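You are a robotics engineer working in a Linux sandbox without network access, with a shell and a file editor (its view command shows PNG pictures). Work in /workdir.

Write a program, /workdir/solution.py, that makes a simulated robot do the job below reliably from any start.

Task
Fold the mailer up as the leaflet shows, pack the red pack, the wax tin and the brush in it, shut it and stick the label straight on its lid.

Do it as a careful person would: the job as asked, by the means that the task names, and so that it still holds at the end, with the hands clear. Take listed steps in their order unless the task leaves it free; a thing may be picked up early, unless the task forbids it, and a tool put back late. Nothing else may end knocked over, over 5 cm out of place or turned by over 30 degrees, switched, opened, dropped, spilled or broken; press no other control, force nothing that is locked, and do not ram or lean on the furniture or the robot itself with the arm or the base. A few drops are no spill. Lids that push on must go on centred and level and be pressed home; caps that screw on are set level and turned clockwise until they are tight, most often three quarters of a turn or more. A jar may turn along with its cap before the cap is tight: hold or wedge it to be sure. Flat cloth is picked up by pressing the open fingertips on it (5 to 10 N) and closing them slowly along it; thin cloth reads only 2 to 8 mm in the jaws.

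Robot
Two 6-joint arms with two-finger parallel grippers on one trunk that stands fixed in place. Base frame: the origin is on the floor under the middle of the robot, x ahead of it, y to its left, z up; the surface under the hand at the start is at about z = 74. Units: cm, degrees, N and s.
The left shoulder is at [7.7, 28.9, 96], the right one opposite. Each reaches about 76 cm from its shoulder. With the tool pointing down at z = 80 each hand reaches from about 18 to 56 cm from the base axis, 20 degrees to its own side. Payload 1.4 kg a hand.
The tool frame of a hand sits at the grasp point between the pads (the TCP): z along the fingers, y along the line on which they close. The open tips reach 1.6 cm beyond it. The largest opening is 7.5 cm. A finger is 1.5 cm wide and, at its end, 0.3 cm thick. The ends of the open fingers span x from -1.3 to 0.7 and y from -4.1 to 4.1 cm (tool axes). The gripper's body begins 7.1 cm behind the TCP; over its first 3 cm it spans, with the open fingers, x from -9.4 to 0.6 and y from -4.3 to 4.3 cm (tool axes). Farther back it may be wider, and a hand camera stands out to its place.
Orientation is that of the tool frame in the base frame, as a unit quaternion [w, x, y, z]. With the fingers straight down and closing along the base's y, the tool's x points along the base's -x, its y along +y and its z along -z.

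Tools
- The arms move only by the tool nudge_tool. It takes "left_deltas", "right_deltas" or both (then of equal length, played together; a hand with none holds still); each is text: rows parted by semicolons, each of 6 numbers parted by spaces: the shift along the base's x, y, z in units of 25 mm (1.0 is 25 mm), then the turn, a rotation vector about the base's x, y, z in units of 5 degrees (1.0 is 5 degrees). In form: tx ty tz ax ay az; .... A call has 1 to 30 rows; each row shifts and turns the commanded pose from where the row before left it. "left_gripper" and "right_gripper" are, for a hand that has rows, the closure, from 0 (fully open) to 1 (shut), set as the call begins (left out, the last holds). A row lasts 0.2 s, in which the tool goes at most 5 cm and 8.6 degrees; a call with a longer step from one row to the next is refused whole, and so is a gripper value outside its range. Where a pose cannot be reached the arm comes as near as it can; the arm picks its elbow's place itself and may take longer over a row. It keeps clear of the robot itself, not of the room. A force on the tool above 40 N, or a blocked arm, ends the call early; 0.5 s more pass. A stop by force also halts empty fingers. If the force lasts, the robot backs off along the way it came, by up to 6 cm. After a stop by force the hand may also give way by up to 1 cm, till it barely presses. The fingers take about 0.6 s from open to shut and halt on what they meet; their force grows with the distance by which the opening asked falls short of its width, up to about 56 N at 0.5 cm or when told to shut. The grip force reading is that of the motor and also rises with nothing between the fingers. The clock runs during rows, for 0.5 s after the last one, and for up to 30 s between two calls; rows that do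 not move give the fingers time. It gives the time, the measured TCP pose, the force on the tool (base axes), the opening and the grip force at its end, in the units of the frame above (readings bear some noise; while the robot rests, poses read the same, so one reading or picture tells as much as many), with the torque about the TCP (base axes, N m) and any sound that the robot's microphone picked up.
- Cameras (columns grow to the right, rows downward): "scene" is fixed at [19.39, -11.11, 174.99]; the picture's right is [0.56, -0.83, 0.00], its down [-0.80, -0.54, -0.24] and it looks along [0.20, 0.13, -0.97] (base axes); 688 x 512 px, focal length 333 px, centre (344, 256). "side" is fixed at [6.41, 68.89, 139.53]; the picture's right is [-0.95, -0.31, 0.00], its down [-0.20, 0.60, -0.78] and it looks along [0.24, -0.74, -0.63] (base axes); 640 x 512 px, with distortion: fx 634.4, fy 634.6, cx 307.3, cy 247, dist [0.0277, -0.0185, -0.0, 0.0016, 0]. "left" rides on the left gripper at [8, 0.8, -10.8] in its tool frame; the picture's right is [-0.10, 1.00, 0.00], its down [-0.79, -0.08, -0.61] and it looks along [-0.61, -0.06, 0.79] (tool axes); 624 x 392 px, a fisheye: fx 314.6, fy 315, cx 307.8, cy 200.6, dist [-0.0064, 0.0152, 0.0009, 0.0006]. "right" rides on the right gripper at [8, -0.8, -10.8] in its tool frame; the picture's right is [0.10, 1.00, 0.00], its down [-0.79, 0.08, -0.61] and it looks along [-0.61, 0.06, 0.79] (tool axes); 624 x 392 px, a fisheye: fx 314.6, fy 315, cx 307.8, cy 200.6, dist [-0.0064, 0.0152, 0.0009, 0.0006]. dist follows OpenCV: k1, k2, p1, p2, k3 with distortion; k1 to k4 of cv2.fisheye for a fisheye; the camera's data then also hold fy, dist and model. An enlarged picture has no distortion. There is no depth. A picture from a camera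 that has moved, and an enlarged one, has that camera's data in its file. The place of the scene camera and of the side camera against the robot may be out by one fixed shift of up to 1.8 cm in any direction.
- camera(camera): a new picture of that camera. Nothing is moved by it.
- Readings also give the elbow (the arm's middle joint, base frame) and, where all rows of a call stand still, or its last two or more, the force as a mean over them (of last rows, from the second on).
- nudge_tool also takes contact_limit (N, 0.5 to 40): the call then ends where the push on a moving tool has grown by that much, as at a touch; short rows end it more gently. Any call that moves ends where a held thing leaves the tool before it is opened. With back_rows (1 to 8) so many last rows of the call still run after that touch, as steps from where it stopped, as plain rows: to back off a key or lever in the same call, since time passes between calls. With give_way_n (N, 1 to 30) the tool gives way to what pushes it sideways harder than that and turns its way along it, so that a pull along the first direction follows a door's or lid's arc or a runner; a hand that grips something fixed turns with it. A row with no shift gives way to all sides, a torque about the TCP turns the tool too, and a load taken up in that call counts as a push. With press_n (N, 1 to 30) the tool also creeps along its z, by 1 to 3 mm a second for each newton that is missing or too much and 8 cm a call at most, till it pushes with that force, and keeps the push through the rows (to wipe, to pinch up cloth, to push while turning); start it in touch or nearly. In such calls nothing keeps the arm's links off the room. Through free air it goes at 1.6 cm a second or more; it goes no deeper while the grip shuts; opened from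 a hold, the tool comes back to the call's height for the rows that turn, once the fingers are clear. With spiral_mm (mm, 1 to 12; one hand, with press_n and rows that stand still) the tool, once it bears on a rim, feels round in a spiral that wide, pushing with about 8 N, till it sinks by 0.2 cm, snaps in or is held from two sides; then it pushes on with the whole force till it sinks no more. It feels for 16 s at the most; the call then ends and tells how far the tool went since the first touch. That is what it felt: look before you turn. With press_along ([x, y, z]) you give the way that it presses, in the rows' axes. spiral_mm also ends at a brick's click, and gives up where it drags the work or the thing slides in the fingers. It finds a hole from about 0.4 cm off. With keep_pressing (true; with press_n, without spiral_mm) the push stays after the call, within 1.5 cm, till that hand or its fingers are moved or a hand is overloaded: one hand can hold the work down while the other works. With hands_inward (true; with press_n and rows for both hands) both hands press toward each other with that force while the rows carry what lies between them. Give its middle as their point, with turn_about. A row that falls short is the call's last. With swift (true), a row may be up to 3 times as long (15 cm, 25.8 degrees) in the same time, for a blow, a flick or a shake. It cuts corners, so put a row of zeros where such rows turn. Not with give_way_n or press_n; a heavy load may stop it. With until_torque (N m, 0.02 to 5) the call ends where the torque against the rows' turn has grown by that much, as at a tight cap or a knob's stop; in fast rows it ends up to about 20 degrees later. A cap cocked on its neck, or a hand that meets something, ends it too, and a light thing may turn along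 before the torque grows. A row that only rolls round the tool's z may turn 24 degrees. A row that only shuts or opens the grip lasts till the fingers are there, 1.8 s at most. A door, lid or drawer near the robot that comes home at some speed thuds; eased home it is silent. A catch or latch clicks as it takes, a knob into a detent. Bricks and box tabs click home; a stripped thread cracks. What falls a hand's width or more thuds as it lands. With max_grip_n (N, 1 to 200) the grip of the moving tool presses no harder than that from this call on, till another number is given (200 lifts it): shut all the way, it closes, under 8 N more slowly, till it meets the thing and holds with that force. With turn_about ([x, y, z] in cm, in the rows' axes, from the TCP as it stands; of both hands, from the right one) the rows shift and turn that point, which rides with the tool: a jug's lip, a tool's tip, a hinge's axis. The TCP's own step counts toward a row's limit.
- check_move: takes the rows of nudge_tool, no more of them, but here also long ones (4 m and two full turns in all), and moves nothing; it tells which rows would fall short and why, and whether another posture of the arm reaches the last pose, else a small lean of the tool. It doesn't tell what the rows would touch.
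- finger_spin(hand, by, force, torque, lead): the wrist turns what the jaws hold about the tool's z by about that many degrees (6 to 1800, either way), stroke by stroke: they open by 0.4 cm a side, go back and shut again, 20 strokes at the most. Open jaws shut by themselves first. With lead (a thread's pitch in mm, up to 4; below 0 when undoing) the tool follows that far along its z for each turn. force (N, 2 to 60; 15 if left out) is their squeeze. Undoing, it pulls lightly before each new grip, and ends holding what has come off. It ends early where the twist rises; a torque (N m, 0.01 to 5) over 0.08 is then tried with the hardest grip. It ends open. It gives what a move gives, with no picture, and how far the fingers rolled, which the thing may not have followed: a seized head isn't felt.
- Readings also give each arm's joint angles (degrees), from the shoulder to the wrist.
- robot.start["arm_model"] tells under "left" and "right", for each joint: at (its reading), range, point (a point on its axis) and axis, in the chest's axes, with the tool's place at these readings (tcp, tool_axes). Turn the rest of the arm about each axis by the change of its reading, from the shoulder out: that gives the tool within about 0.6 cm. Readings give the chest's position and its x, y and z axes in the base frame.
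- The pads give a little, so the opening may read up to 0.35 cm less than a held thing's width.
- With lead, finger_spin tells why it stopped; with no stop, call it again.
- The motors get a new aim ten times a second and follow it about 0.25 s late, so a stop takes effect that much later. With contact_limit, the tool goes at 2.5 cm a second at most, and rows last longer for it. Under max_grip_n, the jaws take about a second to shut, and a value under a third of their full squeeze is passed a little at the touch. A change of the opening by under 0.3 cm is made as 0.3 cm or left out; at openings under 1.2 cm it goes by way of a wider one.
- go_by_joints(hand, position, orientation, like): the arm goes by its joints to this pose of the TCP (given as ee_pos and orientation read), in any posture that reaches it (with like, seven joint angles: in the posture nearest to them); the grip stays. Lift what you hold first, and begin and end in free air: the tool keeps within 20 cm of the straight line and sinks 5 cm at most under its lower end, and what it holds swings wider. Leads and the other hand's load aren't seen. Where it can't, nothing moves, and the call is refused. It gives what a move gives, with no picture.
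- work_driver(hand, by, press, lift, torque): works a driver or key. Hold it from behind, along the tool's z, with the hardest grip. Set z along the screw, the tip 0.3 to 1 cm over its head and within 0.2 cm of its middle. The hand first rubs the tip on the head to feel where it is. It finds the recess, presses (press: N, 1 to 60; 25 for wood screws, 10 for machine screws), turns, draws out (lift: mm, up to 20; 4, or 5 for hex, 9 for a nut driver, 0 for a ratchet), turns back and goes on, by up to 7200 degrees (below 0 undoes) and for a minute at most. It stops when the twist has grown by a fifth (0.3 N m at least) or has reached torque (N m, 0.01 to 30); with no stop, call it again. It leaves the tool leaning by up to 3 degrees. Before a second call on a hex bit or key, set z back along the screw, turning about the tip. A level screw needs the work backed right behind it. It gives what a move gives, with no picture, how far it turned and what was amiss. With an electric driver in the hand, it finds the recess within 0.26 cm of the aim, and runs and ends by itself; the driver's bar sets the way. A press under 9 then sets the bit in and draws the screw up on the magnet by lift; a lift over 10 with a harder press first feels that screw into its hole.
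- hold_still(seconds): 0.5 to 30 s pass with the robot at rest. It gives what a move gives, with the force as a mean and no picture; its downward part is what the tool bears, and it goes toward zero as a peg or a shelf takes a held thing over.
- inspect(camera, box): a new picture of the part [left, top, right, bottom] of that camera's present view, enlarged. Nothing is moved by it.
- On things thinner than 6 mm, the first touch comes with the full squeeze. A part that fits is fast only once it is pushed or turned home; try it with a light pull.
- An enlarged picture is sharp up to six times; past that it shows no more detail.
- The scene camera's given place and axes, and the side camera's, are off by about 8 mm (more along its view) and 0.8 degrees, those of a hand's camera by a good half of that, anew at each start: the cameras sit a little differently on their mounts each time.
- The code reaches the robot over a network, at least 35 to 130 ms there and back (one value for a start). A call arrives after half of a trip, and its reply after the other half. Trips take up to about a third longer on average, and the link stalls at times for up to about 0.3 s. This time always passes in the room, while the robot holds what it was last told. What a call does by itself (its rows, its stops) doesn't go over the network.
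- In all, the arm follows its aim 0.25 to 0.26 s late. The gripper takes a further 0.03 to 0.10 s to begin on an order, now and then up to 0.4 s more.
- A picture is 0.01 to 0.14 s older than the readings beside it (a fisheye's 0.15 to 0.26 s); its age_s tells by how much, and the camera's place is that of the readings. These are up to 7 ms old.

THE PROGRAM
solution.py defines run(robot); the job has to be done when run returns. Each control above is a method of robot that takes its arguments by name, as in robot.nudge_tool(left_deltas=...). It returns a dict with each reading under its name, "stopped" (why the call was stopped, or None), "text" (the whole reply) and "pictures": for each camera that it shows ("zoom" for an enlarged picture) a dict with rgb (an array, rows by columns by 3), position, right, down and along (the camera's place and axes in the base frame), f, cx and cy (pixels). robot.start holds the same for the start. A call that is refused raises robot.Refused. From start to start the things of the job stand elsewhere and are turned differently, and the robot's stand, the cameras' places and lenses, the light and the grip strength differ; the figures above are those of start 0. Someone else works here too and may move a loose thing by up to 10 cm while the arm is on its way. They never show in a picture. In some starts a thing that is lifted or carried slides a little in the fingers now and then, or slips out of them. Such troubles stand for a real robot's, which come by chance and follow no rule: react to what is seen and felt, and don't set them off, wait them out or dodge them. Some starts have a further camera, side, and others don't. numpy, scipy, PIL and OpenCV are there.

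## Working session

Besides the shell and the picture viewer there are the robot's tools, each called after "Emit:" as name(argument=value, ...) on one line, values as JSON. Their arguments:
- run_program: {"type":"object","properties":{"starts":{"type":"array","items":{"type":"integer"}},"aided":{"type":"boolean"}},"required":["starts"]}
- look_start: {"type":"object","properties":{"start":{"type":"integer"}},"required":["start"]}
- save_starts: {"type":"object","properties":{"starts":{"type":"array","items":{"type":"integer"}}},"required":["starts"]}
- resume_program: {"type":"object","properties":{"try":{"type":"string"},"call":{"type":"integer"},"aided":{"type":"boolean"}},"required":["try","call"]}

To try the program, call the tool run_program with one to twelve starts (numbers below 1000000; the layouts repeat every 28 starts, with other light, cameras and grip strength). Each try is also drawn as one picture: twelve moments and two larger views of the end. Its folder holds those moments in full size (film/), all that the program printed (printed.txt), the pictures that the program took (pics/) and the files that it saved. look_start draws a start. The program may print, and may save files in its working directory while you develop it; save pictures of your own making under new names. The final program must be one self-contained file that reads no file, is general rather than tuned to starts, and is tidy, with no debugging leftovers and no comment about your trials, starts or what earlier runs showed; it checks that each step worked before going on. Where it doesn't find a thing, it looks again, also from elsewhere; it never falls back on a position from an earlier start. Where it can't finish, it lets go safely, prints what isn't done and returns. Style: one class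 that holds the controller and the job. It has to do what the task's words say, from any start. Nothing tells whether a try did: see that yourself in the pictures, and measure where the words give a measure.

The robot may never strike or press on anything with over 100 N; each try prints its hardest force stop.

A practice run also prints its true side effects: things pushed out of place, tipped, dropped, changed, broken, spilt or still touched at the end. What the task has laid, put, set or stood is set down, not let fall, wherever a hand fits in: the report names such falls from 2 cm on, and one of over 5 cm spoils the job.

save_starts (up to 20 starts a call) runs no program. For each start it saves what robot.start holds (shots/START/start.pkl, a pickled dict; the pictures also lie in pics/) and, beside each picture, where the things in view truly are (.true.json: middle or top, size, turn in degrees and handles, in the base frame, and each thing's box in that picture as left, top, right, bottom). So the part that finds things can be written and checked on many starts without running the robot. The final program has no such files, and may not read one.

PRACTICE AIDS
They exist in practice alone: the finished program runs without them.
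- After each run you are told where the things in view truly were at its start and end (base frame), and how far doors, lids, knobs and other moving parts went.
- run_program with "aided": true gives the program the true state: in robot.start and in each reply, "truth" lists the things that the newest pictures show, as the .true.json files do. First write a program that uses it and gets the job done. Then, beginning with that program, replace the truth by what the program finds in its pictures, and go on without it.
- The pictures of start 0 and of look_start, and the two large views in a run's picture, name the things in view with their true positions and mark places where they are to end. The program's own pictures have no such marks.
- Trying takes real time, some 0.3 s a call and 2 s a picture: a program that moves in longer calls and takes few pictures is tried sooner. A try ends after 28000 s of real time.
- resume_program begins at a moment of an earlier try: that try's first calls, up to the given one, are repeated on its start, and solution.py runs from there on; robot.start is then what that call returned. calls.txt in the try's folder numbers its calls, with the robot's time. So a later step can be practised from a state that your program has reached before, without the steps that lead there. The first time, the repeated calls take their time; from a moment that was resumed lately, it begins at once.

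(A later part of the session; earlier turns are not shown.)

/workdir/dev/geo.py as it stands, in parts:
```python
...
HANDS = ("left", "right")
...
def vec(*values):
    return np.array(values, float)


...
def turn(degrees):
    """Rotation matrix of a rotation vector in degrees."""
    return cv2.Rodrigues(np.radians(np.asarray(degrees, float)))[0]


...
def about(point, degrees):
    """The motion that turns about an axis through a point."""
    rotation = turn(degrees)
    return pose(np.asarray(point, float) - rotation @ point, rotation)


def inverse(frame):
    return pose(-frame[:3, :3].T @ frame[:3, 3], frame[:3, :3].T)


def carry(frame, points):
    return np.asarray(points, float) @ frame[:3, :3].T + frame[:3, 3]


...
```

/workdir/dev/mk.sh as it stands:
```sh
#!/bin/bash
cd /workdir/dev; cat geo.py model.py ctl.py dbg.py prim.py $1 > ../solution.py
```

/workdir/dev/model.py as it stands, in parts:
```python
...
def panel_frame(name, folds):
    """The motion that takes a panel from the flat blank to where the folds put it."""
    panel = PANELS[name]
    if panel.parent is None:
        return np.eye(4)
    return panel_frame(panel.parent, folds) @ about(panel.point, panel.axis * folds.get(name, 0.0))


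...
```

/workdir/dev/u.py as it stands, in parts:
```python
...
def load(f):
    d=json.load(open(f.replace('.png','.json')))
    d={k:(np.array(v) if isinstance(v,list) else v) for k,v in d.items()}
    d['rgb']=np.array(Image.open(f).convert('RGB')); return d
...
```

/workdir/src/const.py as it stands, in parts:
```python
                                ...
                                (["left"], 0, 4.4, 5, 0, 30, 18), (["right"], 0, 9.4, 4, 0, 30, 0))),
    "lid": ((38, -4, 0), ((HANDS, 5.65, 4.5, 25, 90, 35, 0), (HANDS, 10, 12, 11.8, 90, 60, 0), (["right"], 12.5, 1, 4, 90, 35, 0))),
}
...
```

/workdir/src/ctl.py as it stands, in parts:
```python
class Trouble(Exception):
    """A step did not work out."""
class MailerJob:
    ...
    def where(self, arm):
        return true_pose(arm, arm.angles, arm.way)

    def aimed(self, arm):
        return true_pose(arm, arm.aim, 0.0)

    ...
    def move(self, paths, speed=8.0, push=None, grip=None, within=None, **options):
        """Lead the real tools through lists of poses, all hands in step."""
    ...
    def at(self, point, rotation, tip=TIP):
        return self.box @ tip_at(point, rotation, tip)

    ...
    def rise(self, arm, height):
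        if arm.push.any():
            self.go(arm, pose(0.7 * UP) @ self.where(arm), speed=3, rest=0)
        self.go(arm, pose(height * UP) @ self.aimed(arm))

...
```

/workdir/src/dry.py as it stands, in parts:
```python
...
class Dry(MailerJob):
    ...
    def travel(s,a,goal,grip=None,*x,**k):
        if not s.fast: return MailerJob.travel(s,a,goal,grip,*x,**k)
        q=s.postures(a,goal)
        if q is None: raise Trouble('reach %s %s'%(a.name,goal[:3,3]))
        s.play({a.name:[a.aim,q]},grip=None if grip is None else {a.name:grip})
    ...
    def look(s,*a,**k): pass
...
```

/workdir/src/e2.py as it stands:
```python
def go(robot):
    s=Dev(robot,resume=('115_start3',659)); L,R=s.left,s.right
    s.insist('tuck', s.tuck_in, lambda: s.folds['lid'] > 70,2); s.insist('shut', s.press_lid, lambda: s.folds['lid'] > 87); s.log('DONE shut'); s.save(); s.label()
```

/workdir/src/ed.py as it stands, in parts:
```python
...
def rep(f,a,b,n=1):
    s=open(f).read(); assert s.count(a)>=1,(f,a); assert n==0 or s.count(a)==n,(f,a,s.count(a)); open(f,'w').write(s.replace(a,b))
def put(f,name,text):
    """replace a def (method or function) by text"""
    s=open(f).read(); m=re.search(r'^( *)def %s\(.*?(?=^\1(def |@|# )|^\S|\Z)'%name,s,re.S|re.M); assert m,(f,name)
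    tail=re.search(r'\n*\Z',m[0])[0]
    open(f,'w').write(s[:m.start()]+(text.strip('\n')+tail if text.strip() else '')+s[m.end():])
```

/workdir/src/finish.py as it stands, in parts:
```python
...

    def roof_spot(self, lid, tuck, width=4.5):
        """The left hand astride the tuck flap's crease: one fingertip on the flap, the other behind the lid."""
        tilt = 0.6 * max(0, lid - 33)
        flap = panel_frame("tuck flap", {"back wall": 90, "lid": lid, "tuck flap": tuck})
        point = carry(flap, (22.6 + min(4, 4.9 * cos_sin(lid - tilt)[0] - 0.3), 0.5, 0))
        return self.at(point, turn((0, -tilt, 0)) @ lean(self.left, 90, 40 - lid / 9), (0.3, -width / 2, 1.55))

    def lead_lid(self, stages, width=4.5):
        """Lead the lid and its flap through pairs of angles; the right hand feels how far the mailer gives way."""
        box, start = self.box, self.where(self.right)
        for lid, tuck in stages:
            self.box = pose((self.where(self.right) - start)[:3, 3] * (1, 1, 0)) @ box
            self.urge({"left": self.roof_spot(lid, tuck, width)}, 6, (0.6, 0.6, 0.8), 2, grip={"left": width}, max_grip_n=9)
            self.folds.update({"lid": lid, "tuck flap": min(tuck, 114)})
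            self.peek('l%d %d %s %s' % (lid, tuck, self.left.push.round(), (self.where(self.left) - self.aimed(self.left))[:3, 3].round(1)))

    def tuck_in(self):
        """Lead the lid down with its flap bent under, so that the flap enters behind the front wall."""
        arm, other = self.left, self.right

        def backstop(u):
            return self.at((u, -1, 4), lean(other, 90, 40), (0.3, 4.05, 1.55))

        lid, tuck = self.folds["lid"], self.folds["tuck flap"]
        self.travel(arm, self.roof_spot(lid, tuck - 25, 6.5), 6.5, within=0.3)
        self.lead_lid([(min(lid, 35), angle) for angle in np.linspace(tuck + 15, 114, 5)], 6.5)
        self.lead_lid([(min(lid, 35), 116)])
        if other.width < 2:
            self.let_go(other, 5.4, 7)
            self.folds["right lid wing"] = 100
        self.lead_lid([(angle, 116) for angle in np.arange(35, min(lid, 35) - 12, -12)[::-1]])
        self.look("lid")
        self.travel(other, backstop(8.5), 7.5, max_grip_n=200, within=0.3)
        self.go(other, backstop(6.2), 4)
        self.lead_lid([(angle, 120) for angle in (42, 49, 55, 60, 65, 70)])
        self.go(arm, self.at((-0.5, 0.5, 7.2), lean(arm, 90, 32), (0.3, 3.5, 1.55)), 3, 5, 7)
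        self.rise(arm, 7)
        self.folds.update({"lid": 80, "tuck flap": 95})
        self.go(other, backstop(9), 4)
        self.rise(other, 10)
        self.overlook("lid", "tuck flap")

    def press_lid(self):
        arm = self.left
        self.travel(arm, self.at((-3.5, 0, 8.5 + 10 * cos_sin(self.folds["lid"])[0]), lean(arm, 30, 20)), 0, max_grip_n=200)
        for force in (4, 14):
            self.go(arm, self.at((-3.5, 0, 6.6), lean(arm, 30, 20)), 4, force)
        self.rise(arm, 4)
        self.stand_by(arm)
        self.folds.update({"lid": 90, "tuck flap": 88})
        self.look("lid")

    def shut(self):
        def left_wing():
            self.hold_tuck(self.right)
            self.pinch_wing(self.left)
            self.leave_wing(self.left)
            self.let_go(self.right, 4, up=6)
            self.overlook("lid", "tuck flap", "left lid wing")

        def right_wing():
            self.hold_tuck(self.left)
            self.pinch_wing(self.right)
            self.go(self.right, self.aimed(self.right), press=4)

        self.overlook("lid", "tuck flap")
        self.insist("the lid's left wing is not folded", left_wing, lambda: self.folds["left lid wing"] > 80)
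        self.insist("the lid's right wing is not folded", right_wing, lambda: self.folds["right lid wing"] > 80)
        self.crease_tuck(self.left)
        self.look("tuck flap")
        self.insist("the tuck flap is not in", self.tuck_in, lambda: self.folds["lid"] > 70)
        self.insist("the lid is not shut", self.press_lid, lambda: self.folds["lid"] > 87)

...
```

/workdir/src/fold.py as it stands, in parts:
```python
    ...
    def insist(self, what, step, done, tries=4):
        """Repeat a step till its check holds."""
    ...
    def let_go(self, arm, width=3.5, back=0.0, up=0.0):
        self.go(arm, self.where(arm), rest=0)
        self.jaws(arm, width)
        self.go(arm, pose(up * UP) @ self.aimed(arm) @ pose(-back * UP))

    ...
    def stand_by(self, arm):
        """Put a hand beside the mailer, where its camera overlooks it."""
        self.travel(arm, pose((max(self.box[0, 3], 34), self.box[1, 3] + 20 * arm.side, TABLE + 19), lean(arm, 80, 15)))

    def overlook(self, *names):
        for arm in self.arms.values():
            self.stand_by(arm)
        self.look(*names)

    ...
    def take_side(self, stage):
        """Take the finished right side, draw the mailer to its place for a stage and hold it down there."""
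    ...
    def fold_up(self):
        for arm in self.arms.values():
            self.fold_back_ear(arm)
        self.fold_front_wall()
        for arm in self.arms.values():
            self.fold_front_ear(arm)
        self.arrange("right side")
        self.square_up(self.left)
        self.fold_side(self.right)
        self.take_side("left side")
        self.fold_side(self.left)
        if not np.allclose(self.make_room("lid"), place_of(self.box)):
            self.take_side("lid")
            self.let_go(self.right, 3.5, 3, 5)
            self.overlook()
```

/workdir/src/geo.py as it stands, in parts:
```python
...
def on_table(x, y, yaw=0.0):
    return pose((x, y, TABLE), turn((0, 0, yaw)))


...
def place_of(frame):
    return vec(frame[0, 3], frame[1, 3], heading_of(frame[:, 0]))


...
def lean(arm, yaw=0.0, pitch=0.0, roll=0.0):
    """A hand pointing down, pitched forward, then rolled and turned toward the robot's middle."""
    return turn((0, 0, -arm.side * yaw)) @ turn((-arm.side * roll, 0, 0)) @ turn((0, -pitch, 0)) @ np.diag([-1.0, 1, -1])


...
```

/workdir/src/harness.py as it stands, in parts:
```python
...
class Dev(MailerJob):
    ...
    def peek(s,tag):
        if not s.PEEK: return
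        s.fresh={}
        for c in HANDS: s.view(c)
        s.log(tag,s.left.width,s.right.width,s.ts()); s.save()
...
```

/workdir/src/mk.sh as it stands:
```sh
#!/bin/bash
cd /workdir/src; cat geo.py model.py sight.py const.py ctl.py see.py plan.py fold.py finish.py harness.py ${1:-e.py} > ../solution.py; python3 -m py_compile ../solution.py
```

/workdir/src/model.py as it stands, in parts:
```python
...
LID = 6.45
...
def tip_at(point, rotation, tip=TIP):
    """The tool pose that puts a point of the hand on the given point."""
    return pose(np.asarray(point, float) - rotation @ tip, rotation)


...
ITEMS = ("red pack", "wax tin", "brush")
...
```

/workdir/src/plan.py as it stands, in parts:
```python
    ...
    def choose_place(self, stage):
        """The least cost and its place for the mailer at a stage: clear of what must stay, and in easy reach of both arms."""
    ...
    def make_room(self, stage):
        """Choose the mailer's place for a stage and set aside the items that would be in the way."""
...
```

```bash
cd /workdir/src; cat > p_.py <<'E'
from ed import *
put('finish.py','roof_spot','')
put('finish.py','lead_lid','')
put('finish.py','tuck_in','''
    def tuck_in(self):
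        """The right hand leads the lid down by its edge; the left bends the flap under, so that it enters behind the front wall."""
        arm, other = self.left, self.right
        grasp, places = inverse(self.box) @ self.aimed(other), np.linspace(place_of(self.box), self.make_room("tuck"), 9)

        def hold(lid, place=places[-1]):
            return on_table(*place) @ about(vec(5.65, 0, LID), (0, -lid, 0)) @ grasp

        def flap(lid, tuck):
            frame = self.box @ panel_frame("tuck flap", {"back wall": 90, "lid": lid, "tuck flap": tuck})
            rotation = self.box[:3, :3] @ lean(arm, 90, 36, -tuck / 12)
            return tip_at(carry(frame, (26, 1.5, 0)), rotation, vec(0.3, -3.5, 1.55)), frame[:3, :3] @ vec(0.3, 0, 2 + tuck / 40)

        self.stand_by(arm)
        self.go(other, [hold(*stage) for stage in zip(np.linspace(0, 52, 9), places)], 5, 3)
        self.folds["lid"] = 50
        for _ in range(3):
            self.look("lid", "tuck flap")
            lid = self.folds["lid"] + self.folds["back wall"] - 90
            self.travel(arm, flap(lid, self.folds["tuck flap"] - 25)[0], 7, max_grip_n=200, within=0.25)
            for tuck in np.linspace(self.folds["tuck flap"] + 10, 112, 5):
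                spot, push = flap(lid, tuck)
                self.move({arm.name: spot}, 3, {arm.name: push}, rest=0)
                self.peek('t%d %s' % (tuck, (self.where(arm) - spot)[:3, 3].round(1)))
            for more in np.linspace(0, 68 - lid, 4)[1:]:
                spot, push = flap(lid + more, 112)
                self.move({arm.name: spot, other.name: hold(52 + 1.15 * more)}, 3, {arm.name: push, other.name: other.push})
                self.peek('l%d %s' % (lid + more, (self.where(arm) - spot)[:3, 3].round(1)))
            self.go(arm, self.at((-0.5, 1.5, 11.5), lean(arm, 90, 36), (0.3, 3.5, 1.55)), 4)
            self.stand_by(arm)
            self.folds.update({"lid": 68, "tuck flap": 99})
            self.look("lid", "tuck flap")
            if self.folds["tuck flap"] > 92:
                break
            self.go(other, hold(52), 5, 3)
        else:
            raise Trouble("the tuck flap does not go in")
        self.touch_lid(5)
        self.let_go(other, 1.8, 7)
        self.folds["right lid wing"] = 100
        self.go(arm, self.lid_spot(0), 4, 8)
        self.folds.update({"lid": 90, "tuck flap": 88})
        self.rise(arm, 4)
        self.overlook("lid")
''')
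put('finish.py','press_lid','''
    def lid_spot(self, height):
        return self.at((-2.5, 2, LID + 0.15 + height), lean(self.left, 90, 36), (0.3, 0, 1.55))

    def touch_lid(self, force):
        height = 8.15 * np.tan(np.radians(90 - max(self.folds["lid"], 55)))
        self.travel(self.left, self.lid_spot(height + 1.5), 0, max_grip_n=200)
        self.go(self.left, self.lid_spot(height), 3, force)

    def press_lid(self):
        self.touch_lid(3)
        self.go(self.left, self.lid_spot(0), 4, 15)
        self.rise(self.left, 4)
        self.overlook("lid")
''')
rep('finish.py','''        self.look("tuck flap")
        self.insist("the tuck flap is not in", self.tuck_in, lambda: self.folds["lid"] > 70)
''','''        self.look("tuck flap")
        self.tuck_in()
''')
rep('finish.py','''        self.overlook("lid", "tuck flap")
        self.insist("the lid's left''','''        self.overlook("lid", "tuck flap")
        if not np.allclose(self.make_room("lid"), place_of(self.box)):
            self.take_side("lid")
            self.let_go(self.right, 3.5, 3, 5)
            self.overlook()
        self.insist("the lid's left''')
rep('fold.py','''
        if not np.allclose(self.make_room("lid"), place_of(self.box)):
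            self.take_side("lid")
            self.let_go(self.right, 3.5, 3, 5)
            self.overlook()''','')
rep('const.py','''(HANDS, 10, 12, 11.8, 90, 60, 0), (["right"], 12.5, 1, 4, 90, 35, 0))),''','''(["left"], 10, 12, 11.8, 90, 54, 0),
                          (["right"], 10, 12, 11.8, 90, 68, 0))),
    "tuck": ((41, -4, 13), ((["right"], 0.4, 6.3, 7.8, 90, 66, -77), (["left"], -1, 1.5, 7.5, 90, 36, -10))),''')
E
python3 p_.py; ./mk.sh; cat > t12.py <<'E'
from dry import *
import warnings; warnings.simplefilter('ignore')
s=Dry(3,False); s.__dict__.update(pickle.load(open('/workdir/runs/115_start3/state659.pkl','rb'))); s.left,s.right=s.arms.values()
print(np.allclose(lean(s.left,90,36,-10),turn((0,-10,0))@lean(s.left,90,36)), s.choose_place('tuck'), s.choose_place('lid'))
s.things={k:v for k,v in s.things.items() if k not in ITEMS}
s.tuck_in(); print('ok',s.j3,s.gap); print(np.array([p[3] for p in s.path if p[0]=='right'][:14:2]).round())
E
python3 t12.py
```

```text
True (np.float64(0.325), array([42., -5., 10.])) (np.float64(-1.4422437122479228), array([39.21, -6.04, -3.38]))
ok 152.91286387343513 4.053382100352656
[[   5.   30.  137.  -27.   20. -103.]
 [   5.   25.  133.  -12.   23.  -96.]
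 [   5.   24.  127.    3.   25.  -89.]
 [   4.   25.  119.   15.   25.  -83.]
 [   3.   29.  112.   27.   24.  -77.]
 [   4.   40.  144.  -60.   19. -101.]
 [   4.   47.  145.  -78.   19.  -99.]]
```

```bash
cd /workdir/src; wc -l *.py *.sh; cat finish.py
```

```text
    23 const.py
   271 ctl.py
    25 dry.py
     4 e.py
     9 e1.py
     3 e2.py
    12 e3.py
     8 ed.py
   231 finish.py
   433 fold.py
   188 geo.py
    79 harness.py
    20 lib.py
   156 model.py
    84 p_.py
   114 plan.py
   149 see.py
   295 sight.py
    15 t10.py
     5 t11.py
     6 t12.py
     4 t2.py
    13 t3.py
    18 t4.py
    14 t5.py
    27 t6.py
     8 t7.py
    20 t8.py
    20 t9.py
    11 v1.py
     7 v2.py
     4 lg.sh
     2 mk.sh
     3 r.sh
  2281 total

    # Shutting and labelling

    def hold_tuck(self, arm):
        """Take the tuck flap, and hold the lid upright and the mailer down."""
        def spot(u, z):
            return self.at((u, arm.side * 4.5, z), lean(arm, 90, 35))

        u = carry(panel_frame("tuck flap", self.folds), (26.5, 0, 0))[0]
        self.travel(arm, spot(u, 25), 5, max_grip_n=200, within=0.25)
        self.go(arm, spot(u, 19.8))
        self.go(arm, spot(5.65, 19.8), grip=2)
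        self.jaws(arm, 0)
        self.held(arm, 0.1, 0.7)
        self.go(arm, spot(5.65, 19.6), 3, 7)
        self.folds.update({"lid": 0, "tuck flap": 0})

    def wing_spot(self, arm, u, v):
        return self.at((u, arm.side * v, 11.8), lean(arm, 90, 60 - 6 * arm.side), (-0.5, -arm.side * 2.7, 1.55))

    def pinch_wing(self, arm):
        """Wrap a wing of the upright lid around with one finger, and pinch it to the lid."""
        self.travel(arm, self.wing_spot(arm, 8.5, 12), 5.4, max_grip_n=200, within=0.3)
        self.go(arm, [self.wing_spot(arm, *point) for point in ((4.5, 12), (2.1, 11.3), (1.5, 9), (2, 7.2), (2.9, 6.3))], 5)
        self.jaws(arm, 0, 40)
        self.held(arm, 0.38, 1.3)
        self.folds[arm.name + " lid wing"] = 170

    def leave_wing(self, arm):
        self.jaws(arm, 5.4)
        self.go(arm, [self.wing_spot(arm, 2.5, 8.5), self.wing_spot(arm, 2.5, 12)], 8)
        self.folds[arm.name + " lid wing"] = 92

    def crease_tuck(self, arm):
        grasp = inverse(self.box) @ self.aimed(arm)

        def spot(tilt):
            return self.box @ about(vec(5.65, 0, 17.1), (0, -tilt, 0)) @ grasp

        top = self.reach_of(arm, spot, range(20, 66, 3))
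        self.go(arm, [spot(tilt) for tilt in np.linspace(0, top, 8)], 6)
        self.peek('bent %d' % top)
        self.go(arm, [spot(tilt) for tilt in np.linspace(top, top / 2, 4)], 8)
        self.let_go(arm, 3, 5)

    def tuck_in(self):
        """The right hand leads the lid down by its edge; the left bends the flap under, so that it enters behind the front wall."""
        arm, other = self.left, self.right
        grasp, places = inverse(self.box) @ self.aimed(other), np.linspace(place_of(self.box), self.make_room("tuck"), 9)

        def hold(lid, place=places[-1]):
            return on_table(*place) @ about(vec(5.65, 0, LID), (0, -lid, 0)) @ grasp

        def flap(lid, tuck):
            frame = self.box @ panel_frame("tuck flap", {"back wall": 90, "lid": lid, "tuck flap": tuck})
            rotation = self.box[:3, :3] @ lean(arm, 90, 36, -tuck / 12)
            return tip_at(carry(frame, (26, 1.5, 0)), rotation, vec(0.3, -3.5, 1.55)), frame[:3, :3] @ vec(0.3, 0, 2 + tuck / 40)

        self.stand_by(arm)
        self.go(other, [hold(*stage) for stage in zip(np.linspace(0, 52, 9), places)], 5, 3)
        self.folds["lid"] = 50
        for _ in range(3):
            self.look("lid", "tuck flap")
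            lid = self.folds["lid"] + self.folds["back wall"] - 90
            self.travel(arm, flap(lid, self.folds["tuck flap"] - 25)[0], 7, max_grip_n=200, within=0.25)
            for tuck in np.linspace(self.folds["tuck flap"] + 10, 112, 5):
                spot, push = flap(lid, tuck)
                self.move({arm.name: spot}, 3, {arm.name: push}, rest=0)
                self.peek('t%d %s' % (tuck, (self.where(arm) - spot)[:3, 3].round(1)))
            for more in np.linspace(0, 68 - lid, 4)[1:]:
                spot, push = flap(lid + more, 112)
                self.move({arm.name: spot, other.name: hold(52 + 1.15 * more)}, 3, {arm.name: push, other.name: other.push})
                self.peek('l%d %s' % (lid + more, (self.where(arm) - spot)[:3, 3].round(1)))
            self.go(arm, self.at((-0.5, 1.5, 11.5), lean(arm, 90, 36), (0.3, 3.5, 1.55)), 4)
            self.stand_by(arm)
            self.folds.update({"lid": 68, "tuck flap": 99})
            self.look("lid", "tuck flap")
            if self.folds["tuck flap"] > 92:
                break
            self.go(other, hold(52), 5, 3)
        else:
            raise Trouble("the tuck flap does not go in")
        self.touch_lid(5)
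        self.let_go(other, 1.8, 7)
        self.folds["right lid wing"] = 100
        self.go(arm, self.lid_spot(0), 4, 8)
        self.folds.update({"lid": 90, "tuck flap": 88})
        self.rise(arm, 4)
        self.overlook("lid")

    def lid_spot(self, height):
        return self.at((-2.5, 2, LID + 0.15 + height), lean(self.left, 90, 36), (0.3, 0, 1.55))

    def touch_lid(self, force):
        height = 8.15 * np.tan(np.radians(90 - max(self.folds["lid"], 55)))
        self.travel(self.left, self.lid_spot(height + 1.5), 0, max_grip_n=200)
        self.go(self.left, self.lid_spot(height), 3, force)

    def press_lid(self):
        self.touch_lid(3)
        self.go(self.left, self.lid_spot(0), 4, 15)
        self.rise(self.left, 4)
        self.overlook("lid")

    def shut(self):
        def left_wing():
            self.hold_tuck(self.right)
            self.pinch_wing(self.left)
            self.leave_wing(self.left)
            self.let_go(self.right, 4, up=6)
            self.overlook("lid", "tuck flap", "left lid wing")

        def right_wing():
            self.hold_tuck(self.left)
            self.pinch_wing(self.right)
            self.go(self.right, self.aimed(self.right), press=4)

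        self.overlook("lid", "tuck flap")
        if not np.allclose(self.make_room("lid"), place_of(self.box)):
            self.take_side("lid")
            self.let_go(self.right, 3.5, 3, 5)
            self.overlook()
        self.insist("the lid's left wing is not folded", left_wing, lambda: self.folds["left lid wing"] > 80)
        self.insist("the lid's right wing is not folded", right_wing, lambda: self.folds["right lid wing"] > 80)
        self.crease_tuck(self.left)
        self.look("tuck flap")
        self.tuck_in()
        self.insist("the lid is not shut", self.press_lid, lambda: self.folds["lid"] > 87)

    def reaches(self, arm, tool, width):
        angles = self.postures(arm, tool, 0.05) if clearance(arm.side, tool, width, CHEST) > 0.7 else None
        return angles is not None and angles[2] < 149

    def plan_label(self):
        """The handiest way to take the label and lay it on the lid: the hand, its two orientations and the mailer's place."""
        seat, feeder = self.things["label feeder"] @ LABEL_SEAT, carry(self.things["label feeder"], solid_points("label feeder"))
        places, lid = [place_of(self.box)] + [vec(42, -5, yaw) for yaw in (0, -14, -24, -34, -44)], block(range(-6, 7), range(-10, 11), LID)

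        @lru_cache(None)
        def takes(name, *angles):
            arm, tools = self.arms[name], [seat @ tip_at((u, 0, z), label_hold(*angles)) for u, z in ((-3.5, -0.8), (-3.8, 2), (-1, 5))]
            return clearance(arm.side, tools[0], 3, feeder, 2) > 0.3 and all(map(partial(self.reaches, arm), tools, (3, 3, 0)))

        @lru_cache(None)
        def lays(name, index, *angles):
            arm, tools = self.arms[name], [tip_at((u, 0, LID + z), label_hold(*angles)) for u, z in ((-2.2, 0.9), (-6, 2.5), (-0.8, 7))]
            boxes = [on_table(*places[index] + (0, 0, yaw)) for yaw in ((5, -5) if index else (0,))]
            return (clearance(arm.side, tools[0], 1.4, lid, 2) > 0.3
                    and all(self.reaches(arm, box @ tool, 1.4) for box in boxes for tool in tools))

        options = product((("left", 1), ("left", -1), ("right", -1)), range(-60, 61, 15), (40, 50, 60, 68, 75, 82), (40, 54, 68), range(len(places)))
        costs = {(name, flip, skew, take, lay, index): (skew / 20 + self.arms[name].side / 2) ** 2 + ((take - 45) / 14) ** 2 + lay / 14 + 2 * np.sqrt(index)
                 for (name, flip), skew, take, lay, index in options}
        for name, flip, skew, take, lay, index in sorted(costs, key=costs.get):
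            if takes(name, take, skew, flip) and lays(name, index, lay, skew, flip):
                self.log('label plan', name, flip, skew, take, lay, places[index])
                return self.arms[name], label_hold(take, skew, flip), label_hold(lay, skew, flip), places[index]
        raise Trouble("the label cannot be reached")

    def take_label(self, arm, rotation):
        """Get one finger under the label's free end, pinch it and peel it off."""
        def spots(*points):
            return [self.things["label feeder"] @ LABEL_SEAT @ tip_at((u, 0, z), rotation) for u, z in points]

        self.travel(arm, *spots((-3.8, 2.5)), 4, max_grip_n=200, within=0.2)
        self.go(arm, spots((-3.5, -0.8)), 4, within=0.2)
        self.peek('under')
        self.go(arm, spots((-3.1, 0)), 1, grip=0, max_grip_n=30, rest=5)
        self.jaws(arm, 0)
        self.peek('pinched')
        self.go(arm, spots((-2.6, 2), (-1, 5)), 3, rest=0)
        with suppress(Trouble):
            self.go(arm, spots((0, 7.5)), 3, rest=0)
            self.go(arm, spots((1, 10)), 3)
        self.peek('peeled')

    def dab_spot(self, arm, u, v, height):
        return self.at((u, v, LID + height), turn((0, 15, 0)) @ lean(arm, 80, 30), (0.3, 0, 1.55))

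    def lay_label(self, arm, rotation):
        """Lay the label on the lid, far end first; the other hand holds that end down while this one lets go."""
        other, mend = self.other(arm), np.eye(4)

        def spots(*points):
            return [self.box @ mend @ tip_at((u, 0, LID + z), rotation) for u, z in points]

        self.travel(arm, *spots((-0.8, 10)), extra=2, within=0.2)
        self.go(arm, spots((-0.8, 5.7), (-1.2, 3.7), (-1.8, 2.2), (-2.4, 0.8)), 3, within=0.2)
        self.travel(other, self.dab_spot(other, 3.4, 3 * other.side, 4), 0, max_grip_n=200)
        self.look()
        for _ in range(3):
            place = find_label([self.view(other.name)], self.box @ pose((0, 0, LID + 0.6), turn((0, 8, 0))))
            self.log('label', place)
            if place is None:
                raise Trouble("the label did not come off the feeder")
            if abs(place[0]) < 0.5 and abs(place[1]) < 1 and abs(place[2]) < 2:
                break
            mend = inverse(pose((*place[:2], 0), turn((0, 0, place[2])))) @ mend
            self.go(arm, spots((-2.4, 0.8)), 3, within=0.2)
        self.go(other, self.dab_spot(other, 3.4, place[1], 2), within=0.2)
        self.go(other, self.dab_spot(other, 3.4, place[1], 0), 3, 6)
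        self.jaws(arm, 1.4)
        self.go(arm, spots((-3.6, 1.4), (-5, 1.8), (-6, 2.5)), 2)
        with suppress(Trouble):
            self.go(arm, spots((-7.5, 3.2)), 2)
        self.peek('left it')
        self.stand_by(arm)
        for u in (2, 0.6, -0.8, -2.2, -3.5):
            self.rise(other, 1)
            self.go(other, self.dab_spot(other, u, place[1], 1.2), rest=0)
            self.go(other, self.dab_spot(other, u, place[1], 0), 3, 6)
        self.rise(other, 5)

    def label(self):
        self.hover(self.left, (self.things["label feeder"] @ LABEL_SEAT)[:3, 3])
        self.things["label feeder"] = fit_solid([self.view("left")], "label feeder", [place_of(self.things["label feeder"])])[0]
        for _ in range(4):
            arm, take, lay, place = self.plan_label()
            if np.allclose(place, place_of(self.box)):
                break
            self.slide(place)
        self.stand_by(self.right)
        if arm is self.right:
            self.travel(self.left, pose((16, 62, 102), lean(self.left, -60, 5)))
        self.take_label(arm, take)
        self.lay_label(arm, lay)
        self.overlook()
        place = find_label([self.view(name) for name in HANDS], self.box @ pose(LID * UP))
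        self.log('label', place)
        if place is None or abs(place[2]) > 6:
            raise Trouble("the label is not straight on the lid")
```

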